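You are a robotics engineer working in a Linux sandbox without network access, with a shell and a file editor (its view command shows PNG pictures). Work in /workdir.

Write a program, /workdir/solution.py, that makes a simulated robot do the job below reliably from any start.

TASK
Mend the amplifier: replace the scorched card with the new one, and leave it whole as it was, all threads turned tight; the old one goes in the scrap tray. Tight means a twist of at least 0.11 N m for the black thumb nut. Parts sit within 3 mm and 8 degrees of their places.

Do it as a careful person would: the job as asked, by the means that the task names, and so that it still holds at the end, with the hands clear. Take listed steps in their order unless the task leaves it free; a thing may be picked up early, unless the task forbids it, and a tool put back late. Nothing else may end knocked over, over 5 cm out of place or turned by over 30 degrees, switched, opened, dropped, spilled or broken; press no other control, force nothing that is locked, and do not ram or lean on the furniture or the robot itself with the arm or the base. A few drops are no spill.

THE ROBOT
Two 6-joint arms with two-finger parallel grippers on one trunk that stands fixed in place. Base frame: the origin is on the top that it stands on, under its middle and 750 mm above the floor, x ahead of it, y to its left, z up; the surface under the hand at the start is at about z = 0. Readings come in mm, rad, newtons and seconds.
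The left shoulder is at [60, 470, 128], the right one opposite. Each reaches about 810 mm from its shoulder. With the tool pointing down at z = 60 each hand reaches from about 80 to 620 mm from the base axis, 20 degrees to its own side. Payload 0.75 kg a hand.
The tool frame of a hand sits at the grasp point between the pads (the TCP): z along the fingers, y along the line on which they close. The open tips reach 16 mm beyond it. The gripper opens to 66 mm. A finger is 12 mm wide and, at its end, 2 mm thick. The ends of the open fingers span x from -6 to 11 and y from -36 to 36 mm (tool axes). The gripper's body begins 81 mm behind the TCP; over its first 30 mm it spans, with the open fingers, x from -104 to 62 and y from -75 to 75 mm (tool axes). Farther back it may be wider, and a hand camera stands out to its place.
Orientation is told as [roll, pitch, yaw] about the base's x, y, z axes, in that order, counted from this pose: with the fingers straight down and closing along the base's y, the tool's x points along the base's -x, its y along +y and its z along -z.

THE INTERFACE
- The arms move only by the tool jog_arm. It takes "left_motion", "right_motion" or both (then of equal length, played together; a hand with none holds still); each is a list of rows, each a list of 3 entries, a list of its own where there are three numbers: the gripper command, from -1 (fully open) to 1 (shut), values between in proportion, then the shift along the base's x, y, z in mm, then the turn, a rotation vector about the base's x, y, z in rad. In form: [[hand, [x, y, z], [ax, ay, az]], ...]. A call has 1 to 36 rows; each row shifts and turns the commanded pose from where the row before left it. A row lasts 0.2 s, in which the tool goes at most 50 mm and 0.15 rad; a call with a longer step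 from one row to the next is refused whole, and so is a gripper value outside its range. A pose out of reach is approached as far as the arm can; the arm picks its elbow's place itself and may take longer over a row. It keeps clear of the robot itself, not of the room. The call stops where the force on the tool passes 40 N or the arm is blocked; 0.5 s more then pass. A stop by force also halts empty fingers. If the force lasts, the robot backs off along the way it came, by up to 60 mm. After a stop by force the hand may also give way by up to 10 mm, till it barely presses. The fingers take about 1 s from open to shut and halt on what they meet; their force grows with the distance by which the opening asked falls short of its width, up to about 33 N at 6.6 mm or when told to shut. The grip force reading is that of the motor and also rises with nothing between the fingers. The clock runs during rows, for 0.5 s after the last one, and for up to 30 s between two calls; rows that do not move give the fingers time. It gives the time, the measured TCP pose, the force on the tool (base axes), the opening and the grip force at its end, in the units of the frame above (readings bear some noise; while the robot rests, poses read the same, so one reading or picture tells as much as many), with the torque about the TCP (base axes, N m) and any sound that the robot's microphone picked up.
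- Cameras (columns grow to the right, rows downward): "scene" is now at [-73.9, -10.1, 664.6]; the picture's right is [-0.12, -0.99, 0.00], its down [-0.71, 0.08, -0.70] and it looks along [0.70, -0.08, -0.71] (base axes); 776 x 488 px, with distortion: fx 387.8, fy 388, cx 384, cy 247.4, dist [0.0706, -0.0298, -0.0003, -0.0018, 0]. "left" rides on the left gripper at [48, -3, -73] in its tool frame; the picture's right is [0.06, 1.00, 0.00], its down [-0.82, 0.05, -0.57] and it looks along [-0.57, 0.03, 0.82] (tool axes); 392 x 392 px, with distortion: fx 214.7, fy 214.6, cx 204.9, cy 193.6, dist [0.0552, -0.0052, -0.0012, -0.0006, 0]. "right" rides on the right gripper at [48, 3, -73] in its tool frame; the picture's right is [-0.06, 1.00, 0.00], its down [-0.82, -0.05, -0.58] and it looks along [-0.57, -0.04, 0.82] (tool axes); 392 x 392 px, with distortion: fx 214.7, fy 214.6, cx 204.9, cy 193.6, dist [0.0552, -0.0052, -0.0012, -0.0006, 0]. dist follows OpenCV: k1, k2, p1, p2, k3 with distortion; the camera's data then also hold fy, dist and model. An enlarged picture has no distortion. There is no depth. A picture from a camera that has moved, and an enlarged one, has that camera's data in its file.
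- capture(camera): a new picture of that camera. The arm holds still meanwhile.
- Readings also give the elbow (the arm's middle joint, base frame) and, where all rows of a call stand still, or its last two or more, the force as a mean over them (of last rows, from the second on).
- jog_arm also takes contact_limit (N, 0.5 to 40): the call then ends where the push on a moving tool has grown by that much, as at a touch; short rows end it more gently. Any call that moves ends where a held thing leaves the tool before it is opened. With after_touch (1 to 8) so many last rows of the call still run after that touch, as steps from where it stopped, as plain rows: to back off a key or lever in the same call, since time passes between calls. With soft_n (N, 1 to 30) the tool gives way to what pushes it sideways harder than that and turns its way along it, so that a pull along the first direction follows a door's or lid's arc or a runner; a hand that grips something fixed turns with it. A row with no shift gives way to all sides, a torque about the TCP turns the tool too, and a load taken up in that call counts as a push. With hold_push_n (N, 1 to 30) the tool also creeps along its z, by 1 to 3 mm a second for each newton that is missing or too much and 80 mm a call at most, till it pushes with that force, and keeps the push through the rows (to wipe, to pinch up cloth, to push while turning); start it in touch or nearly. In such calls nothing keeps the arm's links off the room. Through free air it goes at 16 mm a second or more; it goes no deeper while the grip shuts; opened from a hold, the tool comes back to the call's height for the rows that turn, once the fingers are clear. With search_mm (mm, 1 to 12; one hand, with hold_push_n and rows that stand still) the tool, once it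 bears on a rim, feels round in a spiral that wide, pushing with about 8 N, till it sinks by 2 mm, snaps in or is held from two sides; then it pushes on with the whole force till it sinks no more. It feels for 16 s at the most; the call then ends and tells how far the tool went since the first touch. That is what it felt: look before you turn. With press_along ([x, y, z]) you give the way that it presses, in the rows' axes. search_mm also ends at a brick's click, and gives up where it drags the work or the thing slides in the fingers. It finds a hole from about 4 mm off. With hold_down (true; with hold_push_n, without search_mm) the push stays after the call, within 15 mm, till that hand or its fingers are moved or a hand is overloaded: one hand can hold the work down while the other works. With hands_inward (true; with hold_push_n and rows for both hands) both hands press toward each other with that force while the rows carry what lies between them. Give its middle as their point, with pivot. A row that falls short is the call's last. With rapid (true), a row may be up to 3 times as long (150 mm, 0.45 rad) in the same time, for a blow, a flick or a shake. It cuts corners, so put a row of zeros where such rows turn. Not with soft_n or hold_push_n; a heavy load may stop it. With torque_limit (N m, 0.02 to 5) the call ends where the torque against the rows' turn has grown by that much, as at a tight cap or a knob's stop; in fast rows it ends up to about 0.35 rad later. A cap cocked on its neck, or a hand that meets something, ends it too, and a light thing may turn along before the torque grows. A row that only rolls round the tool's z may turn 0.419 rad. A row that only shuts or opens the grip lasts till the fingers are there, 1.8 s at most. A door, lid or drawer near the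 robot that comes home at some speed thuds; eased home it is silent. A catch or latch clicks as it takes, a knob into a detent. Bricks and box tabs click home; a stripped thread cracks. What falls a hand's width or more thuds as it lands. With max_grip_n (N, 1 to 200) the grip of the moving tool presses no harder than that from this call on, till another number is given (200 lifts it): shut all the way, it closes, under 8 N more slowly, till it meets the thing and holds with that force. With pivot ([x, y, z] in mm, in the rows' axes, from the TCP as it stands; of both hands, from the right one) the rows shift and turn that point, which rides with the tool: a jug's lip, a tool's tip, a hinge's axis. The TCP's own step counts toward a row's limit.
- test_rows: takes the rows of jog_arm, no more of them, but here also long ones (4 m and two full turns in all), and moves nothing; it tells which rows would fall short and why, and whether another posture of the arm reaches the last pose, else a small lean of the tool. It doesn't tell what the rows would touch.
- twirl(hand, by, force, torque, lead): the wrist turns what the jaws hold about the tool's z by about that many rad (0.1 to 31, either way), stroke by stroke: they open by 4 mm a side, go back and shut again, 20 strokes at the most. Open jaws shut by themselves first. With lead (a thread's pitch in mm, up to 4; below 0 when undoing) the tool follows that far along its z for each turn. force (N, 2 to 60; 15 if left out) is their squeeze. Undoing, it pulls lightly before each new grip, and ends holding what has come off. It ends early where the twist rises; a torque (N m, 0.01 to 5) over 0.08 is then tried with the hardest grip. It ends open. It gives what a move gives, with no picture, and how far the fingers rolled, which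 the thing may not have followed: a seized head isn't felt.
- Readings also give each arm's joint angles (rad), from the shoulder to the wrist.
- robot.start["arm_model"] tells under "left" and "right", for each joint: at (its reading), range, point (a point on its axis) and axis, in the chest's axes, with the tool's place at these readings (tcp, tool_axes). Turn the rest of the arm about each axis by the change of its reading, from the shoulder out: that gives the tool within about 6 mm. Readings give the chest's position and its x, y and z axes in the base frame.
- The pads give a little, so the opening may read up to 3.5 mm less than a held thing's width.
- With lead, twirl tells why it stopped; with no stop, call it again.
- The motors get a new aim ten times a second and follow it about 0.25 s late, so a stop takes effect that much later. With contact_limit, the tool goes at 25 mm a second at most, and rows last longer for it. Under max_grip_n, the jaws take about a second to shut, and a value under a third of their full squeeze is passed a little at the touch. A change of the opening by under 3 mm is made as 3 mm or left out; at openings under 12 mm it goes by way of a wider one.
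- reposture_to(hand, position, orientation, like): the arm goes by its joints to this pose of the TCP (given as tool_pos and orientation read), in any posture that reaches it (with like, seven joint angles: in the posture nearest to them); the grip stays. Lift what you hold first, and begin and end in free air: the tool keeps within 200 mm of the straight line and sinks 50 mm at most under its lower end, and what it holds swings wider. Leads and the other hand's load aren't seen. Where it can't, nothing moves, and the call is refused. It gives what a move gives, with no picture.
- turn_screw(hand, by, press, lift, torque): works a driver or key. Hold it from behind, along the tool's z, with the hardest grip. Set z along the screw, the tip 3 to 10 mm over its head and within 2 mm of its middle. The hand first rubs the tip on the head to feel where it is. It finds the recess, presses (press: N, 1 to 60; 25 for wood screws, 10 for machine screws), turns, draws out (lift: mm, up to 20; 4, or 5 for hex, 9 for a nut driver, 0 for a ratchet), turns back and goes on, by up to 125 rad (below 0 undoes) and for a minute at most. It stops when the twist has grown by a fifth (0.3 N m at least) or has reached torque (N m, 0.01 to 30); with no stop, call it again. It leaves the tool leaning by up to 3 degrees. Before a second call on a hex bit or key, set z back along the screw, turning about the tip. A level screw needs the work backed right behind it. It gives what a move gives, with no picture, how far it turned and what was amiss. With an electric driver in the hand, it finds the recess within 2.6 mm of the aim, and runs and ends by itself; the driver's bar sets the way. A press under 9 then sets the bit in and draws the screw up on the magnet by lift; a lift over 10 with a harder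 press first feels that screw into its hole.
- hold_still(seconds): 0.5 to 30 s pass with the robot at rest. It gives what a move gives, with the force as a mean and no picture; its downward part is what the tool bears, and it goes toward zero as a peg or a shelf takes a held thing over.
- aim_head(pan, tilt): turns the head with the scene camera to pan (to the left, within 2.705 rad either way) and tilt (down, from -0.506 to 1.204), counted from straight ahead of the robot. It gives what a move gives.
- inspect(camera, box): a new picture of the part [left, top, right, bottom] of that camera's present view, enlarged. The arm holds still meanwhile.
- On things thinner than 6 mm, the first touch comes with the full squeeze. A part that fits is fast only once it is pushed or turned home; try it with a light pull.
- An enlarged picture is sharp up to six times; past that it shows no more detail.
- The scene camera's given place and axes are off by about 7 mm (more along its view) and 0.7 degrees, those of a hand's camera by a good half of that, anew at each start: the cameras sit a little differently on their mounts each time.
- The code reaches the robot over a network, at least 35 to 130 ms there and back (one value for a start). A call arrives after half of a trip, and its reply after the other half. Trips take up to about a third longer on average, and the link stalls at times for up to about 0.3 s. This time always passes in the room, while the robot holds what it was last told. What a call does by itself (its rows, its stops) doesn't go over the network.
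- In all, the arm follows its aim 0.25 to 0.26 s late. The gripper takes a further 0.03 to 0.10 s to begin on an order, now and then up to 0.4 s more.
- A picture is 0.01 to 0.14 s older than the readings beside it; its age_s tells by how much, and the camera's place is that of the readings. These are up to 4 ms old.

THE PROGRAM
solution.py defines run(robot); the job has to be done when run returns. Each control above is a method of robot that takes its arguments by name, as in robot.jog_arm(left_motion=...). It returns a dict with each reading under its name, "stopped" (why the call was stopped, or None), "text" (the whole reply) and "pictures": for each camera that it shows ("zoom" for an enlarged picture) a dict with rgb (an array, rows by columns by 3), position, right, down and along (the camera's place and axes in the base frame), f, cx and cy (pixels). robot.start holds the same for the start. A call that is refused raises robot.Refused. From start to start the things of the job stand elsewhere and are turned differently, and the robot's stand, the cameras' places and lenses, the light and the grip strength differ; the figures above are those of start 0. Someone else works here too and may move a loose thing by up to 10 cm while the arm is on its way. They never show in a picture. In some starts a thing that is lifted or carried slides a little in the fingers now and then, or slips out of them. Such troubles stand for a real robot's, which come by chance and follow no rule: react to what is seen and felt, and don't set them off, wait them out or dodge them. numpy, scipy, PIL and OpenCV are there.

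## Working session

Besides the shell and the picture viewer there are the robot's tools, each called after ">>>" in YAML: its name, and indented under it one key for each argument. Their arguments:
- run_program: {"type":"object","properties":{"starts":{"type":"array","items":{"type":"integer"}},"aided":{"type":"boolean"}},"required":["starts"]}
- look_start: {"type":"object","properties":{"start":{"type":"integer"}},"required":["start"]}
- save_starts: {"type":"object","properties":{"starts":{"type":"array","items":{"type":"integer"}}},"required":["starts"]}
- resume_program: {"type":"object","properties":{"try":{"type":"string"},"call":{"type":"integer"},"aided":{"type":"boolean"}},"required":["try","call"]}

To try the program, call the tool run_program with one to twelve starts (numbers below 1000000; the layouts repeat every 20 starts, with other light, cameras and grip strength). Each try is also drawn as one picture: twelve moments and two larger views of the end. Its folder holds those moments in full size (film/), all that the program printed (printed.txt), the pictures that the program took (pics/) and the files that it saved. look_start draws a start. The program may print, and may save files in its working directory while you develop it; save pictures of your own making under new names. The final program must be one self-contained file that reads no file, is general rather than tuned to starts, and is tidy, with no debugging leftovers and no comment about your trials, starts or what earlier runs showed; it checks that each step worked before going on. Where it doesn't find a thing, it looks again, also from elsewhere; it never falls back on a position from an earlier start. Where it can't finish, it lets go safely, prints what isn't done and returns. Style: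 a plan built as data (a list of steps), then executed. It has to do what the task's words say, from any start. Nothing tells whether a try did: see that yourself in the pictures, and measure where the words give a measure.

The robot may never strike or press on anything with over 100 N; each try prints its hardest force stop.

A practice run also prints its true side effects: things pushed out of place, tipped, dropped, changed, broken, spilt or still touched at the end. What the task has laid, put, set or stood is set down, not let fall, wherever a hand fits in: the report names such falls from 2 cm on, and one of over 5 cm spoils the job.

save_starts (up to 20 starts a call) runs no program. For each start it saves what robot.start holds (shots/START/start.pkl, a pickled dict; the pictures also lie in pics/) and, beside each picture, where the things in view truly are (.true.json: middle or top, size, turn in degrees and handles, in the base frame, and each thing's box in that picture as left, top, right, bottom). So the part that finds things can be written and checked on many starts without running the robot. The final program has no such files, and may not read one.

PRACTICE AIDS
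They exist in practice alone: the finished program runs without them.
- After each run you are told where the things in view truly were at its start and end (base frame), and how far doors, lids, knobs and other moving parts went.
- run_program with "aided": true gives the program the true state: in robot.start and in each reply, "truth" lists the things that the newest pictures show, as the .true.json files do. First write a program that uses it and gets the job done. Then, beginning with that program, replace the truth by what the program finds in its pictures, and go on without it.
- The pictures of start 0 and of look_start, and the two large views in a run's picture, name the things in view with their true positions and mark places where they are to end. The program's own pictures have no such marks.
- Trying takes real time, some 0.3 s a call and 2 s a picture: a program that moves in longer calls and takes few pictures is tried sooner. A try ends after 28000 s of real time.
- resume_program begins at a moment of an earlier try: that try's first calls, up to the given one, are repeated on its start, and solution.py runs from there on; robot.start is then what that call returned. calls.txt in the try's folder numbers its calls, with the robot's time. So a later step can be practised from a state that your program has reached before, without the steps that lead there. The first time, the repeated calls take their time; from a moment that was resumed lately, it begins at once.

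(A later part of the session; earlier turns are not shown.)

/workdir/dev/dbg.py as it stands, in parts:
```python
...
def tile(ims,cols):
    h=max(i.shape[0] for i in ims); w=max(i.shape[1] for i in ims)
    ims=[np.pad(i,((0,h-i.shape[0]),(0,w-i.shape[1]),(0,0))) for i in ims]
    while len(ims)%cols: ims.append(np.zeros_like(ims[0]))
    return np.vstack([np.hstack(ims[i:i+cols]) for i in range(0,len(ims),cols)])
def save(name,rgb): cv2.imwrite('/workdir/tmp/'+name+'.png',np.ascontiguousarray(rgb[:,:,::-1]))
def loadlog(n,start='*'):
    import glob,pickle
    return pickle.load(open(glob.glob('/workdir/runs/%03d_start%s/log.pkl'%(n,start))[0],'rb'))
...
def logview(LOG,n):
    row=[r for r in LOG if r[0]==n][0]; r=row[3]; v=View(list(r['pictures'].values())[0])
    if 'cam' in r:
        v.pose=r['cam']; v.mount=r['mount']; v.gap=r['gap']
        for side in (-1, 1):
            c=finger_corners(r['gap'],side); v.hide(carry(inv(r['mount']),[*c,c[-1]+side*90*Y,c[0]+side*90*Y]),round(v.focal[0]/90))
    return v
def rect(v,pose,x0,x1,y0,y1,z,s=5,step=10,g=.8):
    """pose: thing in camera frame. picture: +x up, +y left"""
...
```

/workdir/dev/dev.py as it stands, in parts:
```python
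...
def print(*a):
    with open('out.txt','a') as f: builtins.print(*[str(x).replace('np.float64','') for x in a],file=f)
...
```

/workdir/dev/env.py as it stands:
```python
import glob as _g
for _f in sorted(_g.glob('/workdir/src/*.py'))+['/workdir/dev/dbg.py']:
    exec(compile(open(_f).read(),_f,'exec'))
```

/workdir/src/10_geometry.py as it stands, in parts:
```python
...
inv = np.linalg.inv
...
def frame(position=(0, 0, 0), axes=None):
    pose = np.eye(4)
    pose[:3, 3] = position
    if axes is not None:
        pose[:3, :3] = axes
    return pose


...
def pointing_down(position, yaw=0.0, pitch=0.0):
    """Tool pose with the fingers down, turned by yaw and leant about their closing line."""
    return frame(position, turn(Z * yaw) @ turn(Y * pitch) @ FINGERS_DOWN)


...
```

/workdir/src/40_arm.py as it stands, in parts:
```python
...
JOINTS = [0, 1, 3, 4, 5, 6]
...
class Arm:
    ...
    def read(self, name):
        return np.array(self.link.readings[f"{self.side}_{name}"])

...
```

View /workdir/tmp/a.png

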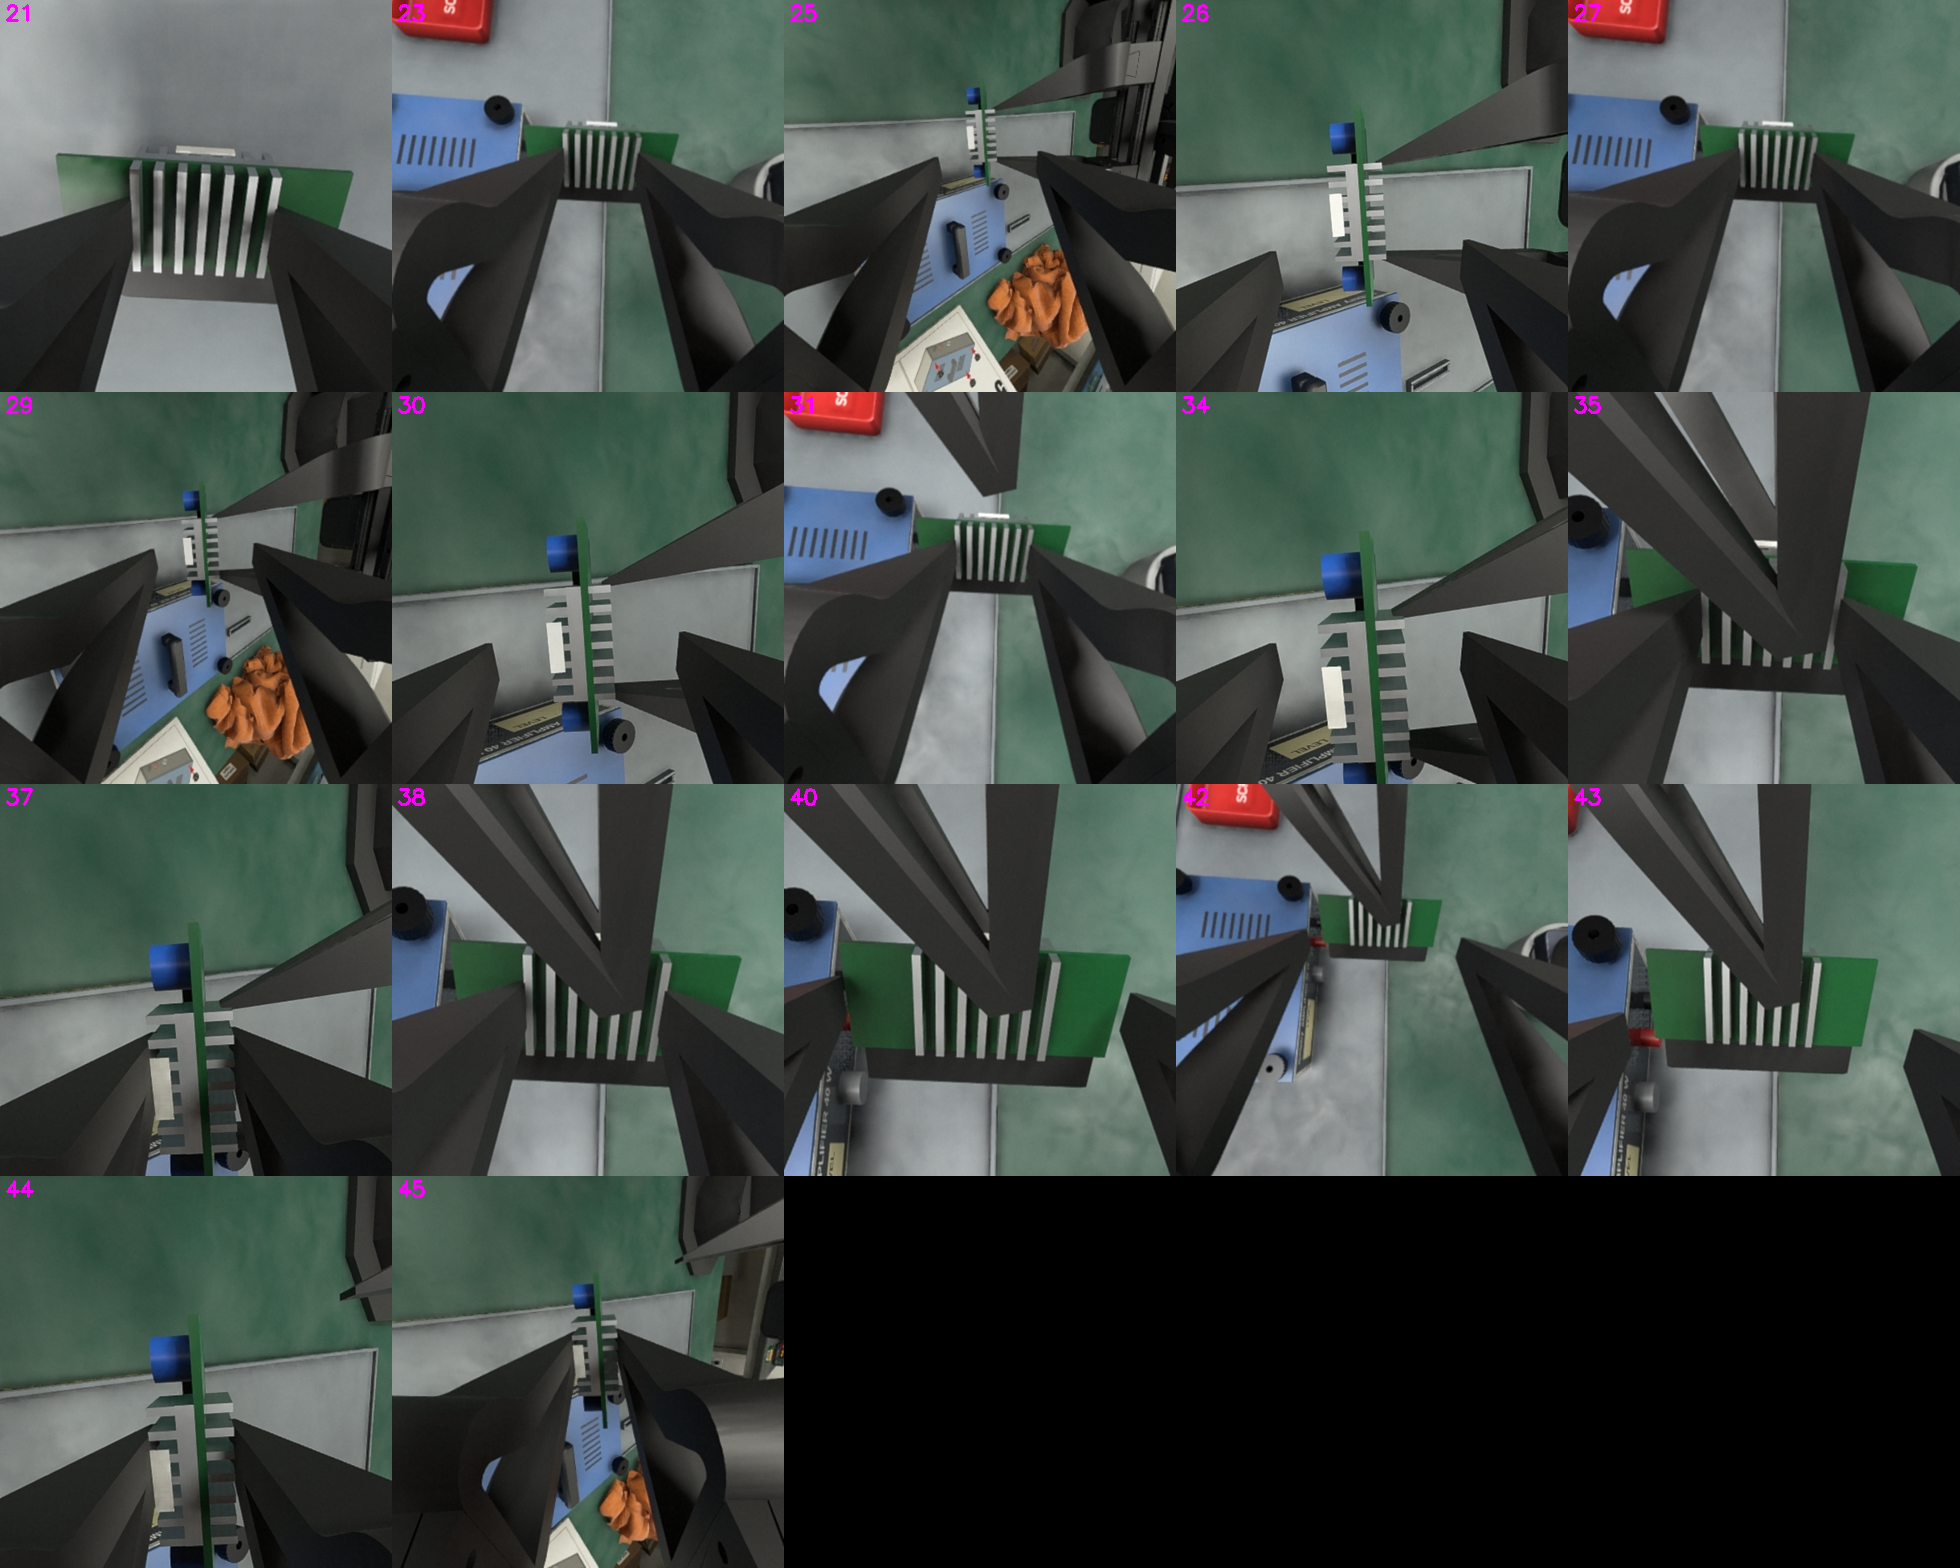

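>>> run_program:
  starts: [5,7,6,17]
  aided: true

```text
start 5: the program ran to its end; ended at 58 s after 34 calls; force stops 0; side effects: none; picture: runs/017_start5/film.png
truly, at the start (base frame, mm): amplifier lid middle [340.0, 20.0, 76.0], turned -90.0 degrees; new card middle [315.0, 237.0, 14.0], turned -171.0 degrees; black thumb nut middle [289.0, 101.0, 73.0], turned -90.0 degrees; black thumb nut middle [391.0, 101.0, 73.0], turned -90.0 degrees; black thumb nut middle [289.0, -61.0, 73.0], turned -90.0 degrees; black thumb nut middle [391.0, -61.0, 73.0], turned -90.0 degrees; scrap top [390.0, -250.0, 9.0], turned -90.0 degrees; bench amplifier middle [335.0, 20.0, 40.0], turned -90.0 degrees; scrap tray middle [390.0, -250.0, 16.0], turned -90.0 degrees; repair tray middle [330.0, 20.0, 7.0], turned -90.0 degrees; amplifier leaflet middle [597.0, -117.0, 133.0], turned -86.0 degrees; team t-shirt middle [602.0, 262.0, 44.0], its own corners (two of the hem, then the upper outer ends) [[509.0, 255.0, 3.0], [612.0, 281.0, 2.0], [521.0, 138.0, 12.0], [534.0, 322.0, 1.0]], the middle of its top edge [711.0, 231.0, 4.0], 12% lying open
truly, at the end (base frame, mm): amplifier lid middle [342.0, 23.0, 76.0], turned -92.0 degrees; new card middle [315.0, 237.0, 14.0], turned -171.0 degrees; black thumb nut middle [294.0, 106.0, 73.0], turned -40.0 degrees; black thumb nut middle [396.0, 102.0, 73.0], turned -92.0 degrees; black thumb nut middle [288.0, -56.0, 73.0], turned -92.0 degrees; black thumb nut middle [390.0, -60.0, 73.0], turned -92.0 degrees; scrap top [390.0, -250.0, 9.0], turned -90.0 degrees; scrap tray middle [390.0, -250.0, 16.0], turned -90.0 degrees; repair tray middle [330.0, 20.0, 7.0], turned -90.0 degrees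; bench amplifier middle [336.0, 23.0, 40.0], turned -92.0 degrees; amplifier leaflet middle [597.0, -117.0, 133.0], turned -86.0 degrees; team t-shirt middle [602.0, 262.0, 44.0], its own corners (two of the hem, then the upper outer ends) [[509.0, 255.0, 3.0], [612.0, 281.0, 2.0], [521.0, 138.0, 12.0], [534.0, 322.0, 1.0]], the middle of its top edge [711.0, 231.0, 4.0], 12% lying open

start 7: the program ran to its end; ended at 60 s after 34 calls; force stops 0; side effects: none; picture: runs/017_start7/film.png
truly, at the start (base frame, mm): amplifier lid middle [340.0, 20.0, 76.0], turned -90.0 degrees; new card middle [316.0, 237.0, 14.0], turned 73.0 degrees; black thumb nut middle [289.0, 101.0, 73.0], turned -90.0 degrees; black thumb nut middle [391.0, 101.0, 73.0], turned -90.0 degrees; black thumb nut middle [289.0, -61.0, 73.0], turned -90.0 degrees; black thumb nut middle [391.0, -61.0, 73.0], turned -90.0 degrees; scrap top [390.0, -250.0, 9.0], turned -90.0 degrees; bench amplifier middle [335.0, 20.0, 40.0], turned -90.0 degrees; repair tray middle [330.0, 20.0, 7.0], turned -90.0 degrees; scrap tray middle [390.0, -250.0, 16.0], turned -90.0 degrees; amplifier leaflet middle [599.0, -198.0, 133.0], turned -94.0 degrees; team t-shirt middle [602.0, 262.0, 44.0], its own corners (two of the hem, then the upper outer ends) [[509.0, 255.0, 3.0], [612.0, 281.0, 2.0], [521.0, 138.0, 12.0], [534.0, 322.0, 1.0]], the middle of its top edge [711.0, 231.0, 4.0], 12% lying open
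truly, at the end (base frame, mm): amplifier lid middle [339.0, 19.0, 76.0], turned -90.0 degrees; new card middle [316.0, 237.0, 14.0], turned 73.0 degrees; black thumb nut middle [288.0, 100.0, 73.0], turned -90.0 degrees; black thumb nut middle [390.0, 100.0, 73.0], turned -90.0 degrees; black thumb nut middle [288.0, -62.0, 73.0], turned -36.0 degrees; black thumb nut middle [390.0, -62.0, 73.0], turned -90.0 degrees; scrap top [390.0, -250.0, 9.0], turned -90.0 degrees; scrap tray middle [390.0, -250.0, 16.0], turned -90.0 degrees; bench amplifier middle [334.0, 19.0, 40.0], turned -90.0 degrees; repair tray middle [330.0, 20.0, 7.0], turned -90.0 degrees; amplifier leaflet middle [599.0, -198.0, 133.0], turned -94.0 degrees; team t-shirt middle [602.0, 262.0, 44.0], its own corners (two of the hem, then the upper outer ends) [[509.0, 255.0, 3.0], [612.0, 281.0, 2.0], [521.0, 138.0, 12.0], [534.0, 322.0, 1.0]], the middle of its top edge [711.0, 231.0, 4.0], 12% lying open

start 6: the program ran to its end; ended at 63 s after 37 calls; force stops 0; side effects: none; picture: runs/017_start6/film.png
truly, at the start (base frame, mm): amplifier lid middle [340.0, 20.0, 76.0], turned -90.0 degrees; new card middle [295.0, 247.0, 14.0], turned 7.0 degrees; black thumb nut middle [289.0, 101.0, 73.0], turned -90.0 degrees; black thumb nut middle [391.0, 101.0, 73.0], turned -90.0 degrees; black thumb nut middle [289.0, -61.0, 73.0], turned -90.0 degrees; black thumb nut middle [391.0, -61.0, 73.0], turned -90.0 degrees; scrap top [390.0, -250.0, 9.0], turned -90.0 degrees; bench amplifier middle [335.0, 20.0, 40.0], turned -90.0 degrees; repair tray middle [330.0, 20.0, 7.0], turned -90.0 degrees; scrap tray middle [390.0, -250.0, 16.0], turned -90.0 degrees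; team t-shirt middle [602.0, 262.0, 44.0], its own corners (two of the hem, then the upper outer ends) [[509.0, 255.0, 3.0], [612.0, 281.0, 2.0], [521.0, 138.0, 12.0], [534.0, 322.0, 1.0]], the middle of its top edge [711.0, 231.0, 4.0], 12% lying open; amplifier leaflet middle [602.0, -153.0, 133.0], turned -88.0 degrees
truly, at the end (base frame, mm): amplifier lid middle [336.0, 16.0, 76.0], turned -87.0 degrees; new card middle [295.0, 247.0, 14.0], turned 7.0 degrees; black thumb nut middle [280.0, 94.0, 73.0], turned -38.0 degrees; black thumb nut middle [382.0, 100.0, 73.0], turned -87.0 degrees; black thumb nut middle [290.0, -68.0, 73.0], turned -87.0 degrees; black thumb nut middle [391.0, -62.0, 73.0], turned -87.0 degrees; scrap top [390.0, -250.0, 9.0], turned -90.0 degrees; scrap tray middle [390.0, -250.0, 16.0], turned -90.0 degrees; bench amplifier middle [330.0, 16.0, 40.0], turned -87.0 degrees; repair tray middle [330.0, 20.0, 7.0], turned -90.0 degrees; amplifier leaflet middle [602.0, -153.0, 133.0], turned -88.0 degrees; team t-shirt middle [602.0, 262.0, 44.0], its own corners (two of the hem, then the upper outer ends) [[509.0, 255.0, 3.0], [612.0, 281.0, 2.0], [521.0, 138.0, 12.0], [534.0, 322.0, 1.0]], the middle of its top edge [711.0, 231.0, 4.0], 12% lying open

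start 17: the program ran to its end; ended at 62 s after 36 calls; force stops 0; side effects: none; picture: runs/017_start17/film.png
truly, at the start (base frame, mm): amplifier lid middle [340.0, 20.0, 76.0], turned -90.0 degrees; new card middle [314.0, 251.0, 14.0], turned -3.0 degrees; black thumb nut middle [289.0, 101.0, 73.0], turned -90.0 degrees; black thumb nut middle [391.0, 101.0, 73.0], turned -90.0 degrees; black thumb nut middle [289.0, -61.0, 73.0], turned -90.0 degrees; black thumb nut middle [391.0, -61.0, 73.0], turned -90.0 degrees; scrap top [390.0, -250.0, 9.0], turned -90.0 degrees; bench amplifier middle [335.0, 20.0, 40.0], turned -90.0 degrees; repair tray middle [330.0, 20.0, 7.0], turned -90.0 degrees; scrap tray middle [390.0, -250.0, 16.0], turned -90.0 degrees; amplifier leaflet middle [618.0, -196.0, 133.0], turned -92.0 degrees; team t-shirt middle [602.0, 262.0, 44.0], its own corners (two of the hem, then the upper outer ends) [[509.0, 255.0, 3.0], [612.0, 281.0, 2.0], [521.0, 138.0, 12.0], [534.0, 322.0, 1.0]], the middle of its top edge [711.0, 231.0, 4.0], 12% lying open
truly, at the end (base frame, mm): amplifier lid middle [339.0, 21.0, 76.0], turned -91.0 degrees; new card middle [314.0, 251.0, 14.0], turned -3.0 degrees; black thumb nut middle [289.0, 103.0, 73.0], turned -91.0 degrees; black thumb nut middle [391.0, 101.0, 73.0], turned -91.0 degrees; black thumb nut middle [286.0, -59.0, 73.0], turned -36.0 degrees; black thumb nut middle [388.0, -61.0, 73.0], turned -91.0 degrees; scrap top [390.0, -250.0, 9.0], turned -90.0 degrees; scrap tray middle [390.0, -250.0, 16.0], turned -90.0 degrees; bench amplifier middle [333.0, 21.0, 40.0], turned -91.0 degrees; repair tray middle [330.0, 20.0, 7.0], turned -90.0 degrees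; team t-shirt middle [602.0, 262.0, 44.0], its own corners (two of the hem, then the upper outer ends) [[509.0, 255.0, 3.0], [612.0, 281.0, 2.0], [521.0, 138.0, 12.0], [534.0, 322.0, 1.0]], the middle of its top edge [711.0, 231.0, 4.0], 12% lying open; amplifier leaflet middle [618.0, -196.0, 133.0], turned -92.0 degrees
```

```bash
cd /workdir; for s in 5 7 6 17; do echo "--- $s"; cut -c1-200 runs/017_start$s/out.txt; done
```

```text
--- 5
8 fix 145 0.76 [290.  101.5 112.4] [ 1.3  1.5 -1.1] [ 1.2 -0.4 -3.3]
10 fix 133 0.72 [288.1 100.1 102.6] [ 0.9  1.5 -1.6] [ 1.2 -0.6 -3.4]
12  t 14.2 [289.7 100.6  84. ] q6 -0.5 gap 36.0 0.2 F [ 0.3 -1.7  3.6] [0.14 0.   0.03] e [-5. 11.  4.  3. -3.  3.]
14 loose [23.0] q6 -2.485 Mz -0.11 e6 -15 [288.4 101.3  84.2] 20.7
15 STOPPED stopped in row 7 (left hand): the torque grew by the amount asked; the commanded pose is now the measured one
15 limit 0.05 0.42 [-97.0] q6 -0.148 Mz -0.27 e6 -1 [288.3 101.   84. ] 20.4
16 still [-97.0] q6 -0.154 Mz -0.15 e6 5 [288.3 101.   84. ] 20.4
17 eased [-97.0] q6 -0.155 Mz -0.16 e6 1 [288.3 101.1  84. ] 20.4
18 loose [37.0] q6 -2.513 Mz -0.15 e6 14 [289.3 101.1  85. ] 20.4
19 STOPPED stopped in row 8 (left hand): the torque grew by the amount asked; the commanded pose is now the measured one
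19 limit 0.08 0.42 [-113.0] q6 0.078 Mz -0.35 e6 -1 [289.1 101.8  84.5] 20.4
20 still [-112.0] q6 0.066 Mz -0.21 e6 11 [289.1 101.8  84.5] 20.4
21 eased [-112.0] q6 0.060 Mz -0.33 e6 6 [289.1 101.8  84.6] 20.4
22 loose [36.0] q6 -2.515 Mz -0.08 e6 21 [290.1 101.7  86.1] 20.4
23 STOPPED stopped in row 17 (left hand): the torque grew by the amount asked; the commanded pose is now the measured one
23 limit 0.08 0.15 [-95.0] q6 -0.187 Mz -0.27 e6 -1 [289.6 102.7  85.2] 20.4
24 still [-95.0] q6 -0.193 Mz -0.12 e6 5 [289.6 102.7  85.2] 20.4
25 eased [-95.0] q6 -0.193 Mz 0.06 e6 0 [289.6 102.7  85.3] 20.4
26 loose [37.0] q6 -2.501 Mz -0.15 e6 1 [291.  103.5  86.4] 20.4
27 STOPPED stopped in row 18 (left hand): the torque grew by the amount asked; the commanded pose is now the measured one
27 limit 0.14 0.15 [-104.0] q6 -0.032 Mz -0.21 e6 -1 [290.8 104.   86.1] 20.4
28 still [-104.0] q6 -0.036 Mz -0.08 e6 3 [290.8 104.   86.1] 20.4
29 eased [-104.0] q6 -0.037 Mz -0.14 e6 1 [290.8 104.   86.2] 20.4
31 step [-40.0] q6 -1.163 Mz 0.14 e6 34 [292.1 104.6  87.8] 20.4
--- 7
8 fix 132 0.77 [292.1 -63.8 111.1] [ 2.9 -2.8 -4. ] [-1.9 -1.1  4. ]
10 fix 138 0.78 [290.6 -60.8 102.2] [ 2.6 -2.7 -4.3] [-2.2 -1.2  3.9]
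12  t 15.5 [289.  -60.4  83.6] q6 -0.48 gap 36.1 0.0 F [1.3 0.7 3.1] [-0.07  0.13  0.07] e [ 5. 10.  5.  3. -4.  3.]
14 loose [25.0] q6 -2.485 Mz -0.14 e6 -14 [289.4 -59.9  83.7] 20.9
15 STOPPED stopped in row 7 (right hand): the torque grew by the amount asked; the commanded pose is now the measured one
15 limit 0.05 0.42 [-92.0] q6 -0.376 Mz -0.24 e6 -4 [288.6 -60.8  83.4] 20.9
16 still [-92.0] q6 -0.376 Mz -0.12 e6 -4 [288.6 -60.8  83.4] 20.9
17 eased [-92.0] q6 -0.376 Mz -0.04 e6 -0 [288.7 -60.9  83.5] 20.9
18 loose [29.0] q6 -2.496 Mz -0.14 e6 -5 [288.4 -60.3  85.8] 20.9
19 STOPPED stopped in row 8 (right hand): the torque grew by the amount asked; the commanded pose is now the measured one
19 limit 0.08 0.42 [-112.0] q6 0.161 Mz -0.36 e6 -4 [288.  -59.5  83.9] 20.5
20 still [-112.0] q6 0.154 Mz -0.23 e6 3 [288.  -59.5  83.9] 20.5
21 eased [-112.0] q6 0.152 Mz -0.09 e6 2 [288.  -59.6  84. ] 20.5
22 loose [40.0] q6 -2.503 Mz -0.18 e6 6 [286.  -60.9  86.1] 20.5
23 STOPPED stopped in row 18 (right hand): the torque grew by the amount asked; the commanded pose is now the measured one
23 limit 0.08 0.15 [-100.0] q6 -0.017 Mz -0.22 e6 -4 [288.3 -58.9  84.7] 20.5
24 still [-99.0] q6 -0.020 Mz -0.18 e6 -2 [288.3 -58.9  84.7] 20.5
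25 eased [-99.0] q6 -0.020 Mz -0.19 e6 0 [288.3 -59.   84.9] 20.5
26 loose [41.0] q6 -2.493 Mz -0.16 e6 -6 [286.3 -60.8  87.4] 20.5
27 STOPPED stopped in row 19 (right hand): the torque grew by the amount asked; the commanded pose is now the measured one
27 limit 0.14 0.15 [-107.0] q6 0.117 Mz -0.3 e6 -4 [288.9 -58.8  85.5] 20.5
28 still [-107.0] q6 0.111 Mz -0.17 e6 2 [288.9 -58.8  85.5] 20.5
29 eased [-107.0] q6 0.108 Mz -0.2 e6 3 [288.9 -58.8  85.6] 20.5
31 step [-36.0] q6 -1.155 Mz 0.1 e6 29 [287.1 -58.5  87.9] 20.5
--- 6
8 fix 144 0.78 [288.8 100.9 112.6] [-1.4  2.4 -0. ] [-0.6  2.6  2.4]
10 fix 137 0.75 [288.3 100.9 103.2] [-1.7  2.8 -0.3] [-0.5  2.6  2.5]
15  t 18.9 [290.4 101.1  84.7] q6 -0.51 gap 36.0 0.1 F [-3.4  3.1 -2.4] [ 0.08 -0.01  0.03] e [-4.  1. -6. -1. -3.  3.]
17 loose [23.0] q6 -2.484 Mz -0.14 e6 -16 [288.6 103.3  84.8] 20.9
18 STOPPED stopped in row 8 (left hand): the torque grew by the amount asked; the commanded pose is now the measured one
18 limit 0.05 0.42 [-107.0] q6 0.061 Mz -0.36 e6 -3 [289.   99.7  84.9] 20.4
19 still [-107.0] q6 0.053 Mz -0.24 e6 4 [289.   99.7  84.9] 20.4
20 eased [-106.0] q6 0.053 Mz -0.3 e6 0 [289.   99.7  84.9] 20.4
21 loose [40.0] q6 -2.512 Mz -0.15 e6 13 [288.  101.4  86.2] 20.4
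22 STOPPED stopped in row 8 (left hand): the torque grew by the amount asked; the commanded pose is now the measured one
22 limit 0.08 0.42 [-115.0] q6 0.262 Mz -0.28 e6 -3 [287.8  97.9  85.4] 20.6
23 still [-115.0] q6 0.249 Mz -0.18 e6 10 [287.8  97.9  85.4] 20.4
24 eased [-114.0] q6 0.245 Mz -0.21 e6 4 [287.8  97.9  85.4] 20.4
25 loose [39.0] q6 -2.508 Mz -0.21 e6 12 [285.8 101.4  87.1] 20.4
26 STOPPED stopped in row 18 (left hand): the torque grew by the amount asked; the commanded pose is now the measured one
26 limit 0.08 0.15 [-99.0] q6 -0.060 Mz -0.29 e6 -3 [286.4  94.8  85.7] 20.4
27 still [-99.0] q6 -0.065 Mz -0.21 e6 2 [286.5  94.8  85.7] 20.4
28 eased [-99.0] q6 -0.067 Mz -0.14 e6 2 [286.5  94.8  85.7] 20.4
29 loose [40.0] q6 -2.506 Mz -0.24 e6 9 [284.  100.3  87.2] 20.4
30 STOPPED stopped in row 19 (left hand): the torque grew by the amount asked; the commanded pose is now the measured one
30 limit 0.14 0.15 [-106.0] q6 0.073 Mz -0.28 e6 -3 [282.9  91.6  85.9] 20.4
31 still [-106.0] q6 0.067 Mz -0.17 e6 3 [282.9  91.6  85.9] 20.4
32 eased [-106.0] q6 0.065 Mz -0.26 e6 1 [282.9  91.6  85.9] 20.4
34 step [-38.0] q6 -1.165 Mz 0.14 e6 37 [284.1  94.5  87.1] 20.4
--- 17
8 fix 140 0.79 [290.5 -62.9 112.8] [ 1.9 -2.4 -0.2] [-1.1 -0.   2.3]
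10 fix 134 0.74 [289.2 -61.1 105.1] [ 2.1 -2.4 -0.1] [-1.   0.   2.3]
14  t 17.6 [288.9 -60.3  84.9] q6 -0.49 gap 35.9 0.1 F [-1.1 -1.7 -0.4] [ 0.09 -0.07 -0.12] e [ 0.  1. -1.  3.  1. -5.]
16 loose [25.0] q6 -2.487 Mz -0.13 e6 -13 [288.1 -61.3  85.3] 20.7
17 STOPPED stopped in row 8 (right hand): the torque grew by the amount asked; the commanded pose is now the measured one
17 limit 0.05 0.42 [-99.0] q6 -0.055 Mz -0.26 e6 -1 [289.5 -60.2  85.2] 20.3
18 still [-99.0] q6 -0.059 Mz -0.17 e6 3 [289.5 -60.2  85.2] 20.3
19 eased [-99.0] q6 -0.061 Mz -0.12 e6 2 [289.4 -60.2  85.3] 20.3
20 loose [41.0] q6 -2.510 Mz -0.11 e6 12 [287.5 -60.2  87. ] 20.3
21 STOPPED stopped in row 8 (right hand): the torque grew by the amount asked; the commanded pose is now the measured one
21 limit 0.08 0.42 [-116.0] q6 0.235 Mz -0.32 e6 -1 [289.1 -58.4  85.5] 20.5
22 still [-115.0] q6 0.228 Mz -0.18 e6 6 [289.1 -58.4  85.5] 20.3
23 eased [-115.0] q6 0.225 Mz -0.29 e6 3 [289.  -58.3  85.6] 20.3
24 loose [38.0] q6 -2.502 Mz -0.15 e6 5 [287.5 -60.   89.1] 20.5
25 STOPPED stopped in row 18 (right hand): the torque grew by the amount asked; the commanded pose is now the measured one
25 limit 0.08 0.15 [-98.0] q6 -0.049 Mz -0.27 e6 -1 [288.3 -57.4  85.8] 20.3
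26 still [-98.0] q6 -0.054 Mz -0.14 e6 4 [288.3 -57.4  85.8] 20.3
27 eased [-98.0] q6 -0.058 Mz -0.12 e6 4 [288.2 -57.4  85.9] 20.3
28 loose [41.0] q6 -2.503 Mz -0.11 e6 7 [285.  -59.1  89.7] 20.3
29 STOPPED stopped in row 19 (right hand): the torque grew by the amount asked; the commanded pose is now the measured one
29 limit 0.14 0.15 [-107.0] q6 0.108 Mz -0.25 e6 -1 [288.4 -56.5  86.5] 20.3
30 still [-107.0] q6 0.105 Mz -0.15 e6 3 [288.3 -56.5  86.5] 20.3
31 eased [-106.0] q6 0.100 Mz -0.27 e6 4 [288.3 -56.5  86.6] 20.3
33 step [-37.0] q6 -1.160 Mz 0.08 e6 34 [285.5 -56.2  89.5] 20.3
```

```bash
cd /workdir
cat > tmp/v7.py <<'E'
exec(open('/workdir/dev/env.py').read())
for s,h in ((17,'right'),(6,'left')):
    st,LOG=loadlog(17,s)
    for n,c,kw,r,rd in LOG:
        if n>=14 and c in('jog_arm','hold_still'):
            m=kw.get(h+'_motion'); tot=np.sum([x[1] for x in m],0) if m else None
            print(n,c,tot,rd[h+'_tool_pos'],rd[h+'_force'],rd[h+'_moment'],np.array(rd[h+'_joint angles'])[JOINTS].tolist(),bool(r['stopped']))
print(LOG[-8][3]['text'][:300])
E
python3 tmp/v7.py
```

```text
14 jog_arm [-0.33 -2.08 -1.7 ] [286.8, -57.9, 85.0] [-1.1, -1.7, -0.4] [0.09, -0.07, -0.12] [1.061, 0.438, 1.436, 0.016, 1.251, -0.487] False
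15 jog_arm [ 0.48 -0.45 -0.03] [286.9, -57.9, 85.0] [1.5, 4.9, 0.7] [-0.16, 0.1, 0.01] [1.061, 0.438, 1.436, 0.016, 1.251, -0.487] False
16 jog_arm [0 0 0] [286.0, -58.9, 85.4] [1.8, 1.8, 4.1] [0.15, -0.07, -0.13] [1.063, 0.436, 1.436, 0.012, 1.258, -2.487] False
17 jog_arm [0 0 0] [287.4, -57.8, 85.3] [2.0, 4.0, 2.3] [-0.17, 0.13, -0.26] [1.063, 0.436, 1.438, 0.01, 1.25, -0.054] True
18 hold_still None [287.4, -57.8, 85.3] [2.4, 4.1, 2.0] [-0.18, 0.11, -0.17] [1.063, 0.436, 1.438, 0.01, 1.25, -0.059] False
19 jog_arm [ 0.94  3.42 11.15] [287.3, -57.8, 85.4] [-2.3, -4.0, -10.5] [0.23, -0.06, -0.12] [1.063, 0.436, 1.438, 0.01, 1.25, -0.059] False
20 jog_arm [0 0 0] [285.4, -57.8, 87.1] [-7.6, -11.7, -11.3] [0.11, -0.26, -0.11] [1.061, 0.456, 1.4, 0.024, 1.304, -2.508] False
21 jog_arm [0 0 0] [287.0, -56.0, 85.6] [2.5, 4.6, 0.8] [-0.14, 0.01, -0.32] [1.068, 0.443, 1.428, 0.003, 1.257, 0.234] True
22 hold_still None [287.0, -56.0, 85.6] [2.4, 4.3, 0.9] [-0.17, 0.0, -0.18] [1.068, 0.443, 1.428, 0.003, 1.257, 0.229] False
23 jog_arm [ 0.91  3.41 11.22] [286.9, -55.9, 85.7] [-0.1, -0.8, -11.3] [0.23, -0.09, -0.29] [1.068, 0.442, 1.428, 0.003, 1.257, 0.223] False
24 jog_arm [0 0 0] [285.4, -57.6, 89.2] [-7.8, -13.4, -10.1] [0.3, 0.01, -0.15] [1.066, 0.459, 1.388, 0.01, 1.319, -2.501] False
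25 jog_arm [0 0 0] [286.2, -55.0, 85.9] [2.8, 3.6, 2.2] [-0.17, -0.03, -0.27] [1.068, 0.45, 1.412, 0.01, 1.272, -0.051] True
26 hold_still None [286.2, -55.0, 85.9] [1.9, 3.2, 1.8] [-0.21, -0.07, -0.14] [1.068, 0.45, 1.414, 0.01, 1.272, -0.054] False
27 jog_arm [ 0.9   3.39 11.23] [286.1, -55.0, 86.0] [-2.7, -2.7, -11.7] [0.21, -0.24, -0.12] [1.066, 0.45, 1.412, 0.012, 1.274, -0.059] False
28 jog_arm [0 0 0] [282.9, -56.7, 89.8] [-7.7, -13.0, -10.6] [0.15, -0.07, -0.11] [1.066, 0.464, 1.379, 0.024, 1.333, -2.503] False
29 jog_arm [0 0 0] [286.3, -54.1, 86.6] [2.8, 3.7, 1.5] [-0.18, 0.04, -0.25] [1.066, 0.456, 1.401, 0.014, 1.285, 0.108] True
30 hold_still None [286.2, -54.1, 86.6] [2.5, 3.4, 1.4] [-0.18, -0.02, -0.15] [1.066, 0.456, 1.401, 0.014, 1.283, 0.105] False
31 jog_arm [ 0.78  3.37 11.26] [286.2, -54.1, 86.7] [0.0, -1.7, -11.0] [0.22, -0.06, -0.27] [1.068, 0.456, 1.401, 0.014, 1.283, 0.099] False
32 jog_arm [0 0 0] [283.2, -53.8, 89.6] [-6.6, -11.4, -9.9] [0.14, -0.23, -0.11] [1.065, 0.457, 1.389, 0.031, 1.307, -1.211] False
33 jog_arm [0 0 0] [283.4, -53.8, 89.6] [-5.3, -6.6, -8.7] [0.11, -0.03, 0.08] [1.065, 0.459, 1.388, 0.031, 1.307, -1.161] False
34 jog_arm [-2.84  0.21  2.93] [281.2, -51.7, 97.3] [-3.9, -4.9, -3.3] [0.09, -0.11, -0.09] [1.063, 0.459, 1.361, 0.051, 1.342, -1.18] False
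35 jog_arm [-2.52  1.51 44.67] [279.1, -47.5, 135.0] [-0.7, 1.1, -5.6] [0.07, -0.1, -0.12] [1.065, 0.443, 1.258, 0.068, 1.461, -1.189] False
36 jog_arm [ -42.65 -241.3    48.94] [239.2, -285.5, 198.5] [4.9, 6.9, 2.4] [0.07, -0.07, -0.1] [0.808, -0.351, 2.028, -0.01, 1.433, 0.84] False
14 jog_arm [0.65 0.35 2.02] [289.5, 99.1, 84.2] [-3.1, 3.9, -3.3] [-0.06, -0.1, 0.12] [1.037, 0.332, 1.609, -0.047, 1.19, 0.524] False
15 jog_arm [ 2.63 -1.75  0.74] [292.1, 98.3, 85.0] [-3.4, 3.1, -2.4] [0.08, -0.01, 0.03] [1.031, 0.332, 1.606, -0.045, 1.183, 0.51] False
16 jog_arm [-2.95  1.06 -1.61] [291.9, 97.1, 85.0] [3.6, -6.2, 0.6] [0.19, 0.02, 0.03] [1.031, 0.332, 1.606, -0.042, 1.18, 0.51] False
17 jog_arm [0 0 0] [290.3, 100.5, 85.1] [-4.0, 5.4, 2.6] [-0.14, -0.23, -0.14] [1.033, 0.332, 1.607, -0.045, 1.197, 2.484] False
18 jog_arm [0 0 0] [290.7, 96.9, 85.2] [0.9, 1.8, -0.6] [-0.1, -0.03, -0.36] [1.035, 0.332, 1.607, -0.042, 1.182, -0.059] True
19 hold_still None [290.7, 96.9, 85.2] [0.0, 1.2, 0.4] [-0.13, -0.03, -0.24] [1.035, 0.332, 1.607, -0.042, 1.182, -0.052] False
20 jog_arm [ 2.13 -3.22 10.68] [290.7, 96.9, 85.2] [-1.0, 0.9, -7.9] [0.08, -0.22, -0.3] [1.035, 0.332, 1.607, -0.04, 1.182, -0.051] False
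21 jog_arm [0 0 0] [289.7, 98.6, 86.5] [-6.3, 12.1, -10.9] [-0.16, 0.0, -0.15] [1.04, 0.346, 1.581, -0.054, 1.229, 2.512] False
22 jog_arm [0 0 0] [289.5, 95.1, 85.7] [0.2, -0.4, 0.0] [-0.1, -0.02, -0.28] [1.037, 0.335, 1.6, -0.035, 1.185, -0.26] True
23 hold_still None [289.5, 95.1, 85.7] [1.0, -1.1, -0.3] [-0.01, 0.12, -0.18] [1.037, 0.335, 1.6, -0.037, 1.185, -0.25] False
24 jog_arm [ 2.12 -3.21 10.73] [289.5, 95.1, 85.7] [2.5, -3.3, -6.9] [0.18, -0.11, -0.21] [1.037, 0.335, 1.6, -0.035, 1.183, -0.246] False
25 jog_arm [0 0 0] [287.5, 98.6, 87.4] [-9.1, 13.5, -8.9] [0.05, -0.19, -0.21] [1.04, 0.347, 1.573, -0.044, 1.244, 2.508] False
26 jog_arm [0 0 0] [288.1, 92.0, 86.0] [-0.1, -0.5, -0.1] [-0.03, 0.09, -0.29] [1.045, 0.34, 1.59, -0.04, 1.19, 0.059] True
27 hold_still None [288.2, 92.0, 86.0] [0.2, 0.7, -0.1] [-0.08, 0.08, -0.21] [1.045, 0.34, 1.59, -0.04, 1.19, 0.065] False
28 jog_arm [ 2.19 -3.22 10.83] [288.2, 92.0, 86.0] [1.0, -1.4, -8.8] [-0.01, -0.32, -0.14] [1.045, 0.34, 1.59, -0.04, 1.19, 0.065] False
29 jog_arm [0 0 0] [285.7, 97.5, 87.5] [-6.2, 13.0, -7.8] [0.04, -0.07, -0.24] [1.051, 0.349, 1.573, -0.056, 1.246, 2.505] False
30 jog_arm [0 0 0] [284.6, 88.8, 86.2] [0.3, -0.1, 0.1] [0.01, 0.04, -0.28] [1.052, 0.342, 1.585, -0.033, 1.192, -0.072] True
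31 hold_still None [284.6, 88.8, 86.2] [0.1, -0.1, 0.2] [-0.03, 0.1, -0.17] [1.052, 0.342, 1.585, -0.033, 1.19, -0.066] False
32 jog_arm [ 2.06 -3.23 10.88] [284.6, 88.8, 86.2] [-0.8, 2.6, -9.9] [0.01, -0.23, -0.26] [1.052, 0.342, 1.585, -0.033, 1.19, -0.065] False
33 jog_arm [0 0 0] [286.2, 92.4, 87.2] [-5.9, 10.8, -11.8] [-0.02, -0.03, -0.12] [1.054, 0.342, 1.581, -0.054, 1.208, 1.216] False
34 jog_arm [0 0 0] [285.8, 91.7, 87.4] [-4.7, 9.3, -10.9] [0.01, 0.05, 0.14] [1.056, 0.344, 1.58, -0.054, 1.21, 1.164] False
35 jog_arm [1.16 2.93 1.07] [288.4, 91.2, 92.5] [-0.2, 3.4, -3.6] [-0.07, -0.02, -0.1] [1.059, 0.344, 1.562, -0.075, 1.229, 1.194] False
36 jog_arm [ 2.4  -0.18 41.77] [292.1, 89.6, 129.8] [0.2, -0.6, -5.3] [-0.1, -0.02, -0.14] [1.061, 0.314, 1.478, -0.089, 1.333, 1.201] False
37 jog_arm [-49.57 238.77  52.85] [241.7, 325.0, 198.2] [3.3, -5.3, 2.5] [-0.03, -0.12, 0.11] [0.71, -0.45, 2.108, -0.042, 1.431, 0.681] False
time_s: 53.7
left_tool_pos: [284.6, 88.8, 86.2]
left_orientation: [0.032, -0.021, -1.136]
left_force: [0.3, -0.1, 0.1]
left_moment: [0.01, 0.04, -0.28]
left_finger_gap: 20.4
left_grip_force: 32.9
left_joint angles: [1.052, 0.342, 0.0, 1.585, -0.033, 1.192, -0.072]
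left_elbow: [138.0, 333.9, 391.1]
r
```

```bash
cd /workdir && cat > tmp/v8.py <<'E'
exec(open('/workdir/dev/env.py').read())
st,LOG=loadlog(16,5)
ims=[cv2.resize(logview(LOG,n).rgb.astype(np.uint8),(520,520)) for n in (21,22,24,26,28)]
st,LOG=loadlog(16,6)
v=logview(LOG,50); ims.append(cv2.resize(v.rgb.astype(np.uint8)[:, 288:776],(520,520)))
print([ (r[0],r[4]['head pan, tilt']) for r in LOG[::8]], st['head pan, tilt'])
save('a',tile(ims,3))
# top view
TOP=pointing_down((0,0,40),-np.pi/2,.3)@frame((-2.5,0,0))
out=[]
for s,n,n0 in ((6,30,30),(6,44,44),(17,30,30),(17,43,43)):
    st,LOG=loadlog(16,s); v=logview(LOG,n)
    d=30 if n==30 else 0
    pose=inv(TOP@frame((0,0,-d))@v.mount)
    out.append(rect(v,pose,-16,16,-45,45,38,s=12,step=5))
save('b',np.vstack(out))
E
python3 tmp/v8.py
```

```text
[(1, [-0.168, 0.846]), (9, [-0.168, 0.846]), (17, [-0.168, 0.846]), (25, [-0.168, 0.846]), (33, [-0.168, 0.846]), (41, [-0.168, 0.846]), (49, [-0.168, 0.846])] [-0.168, 0.846]
```

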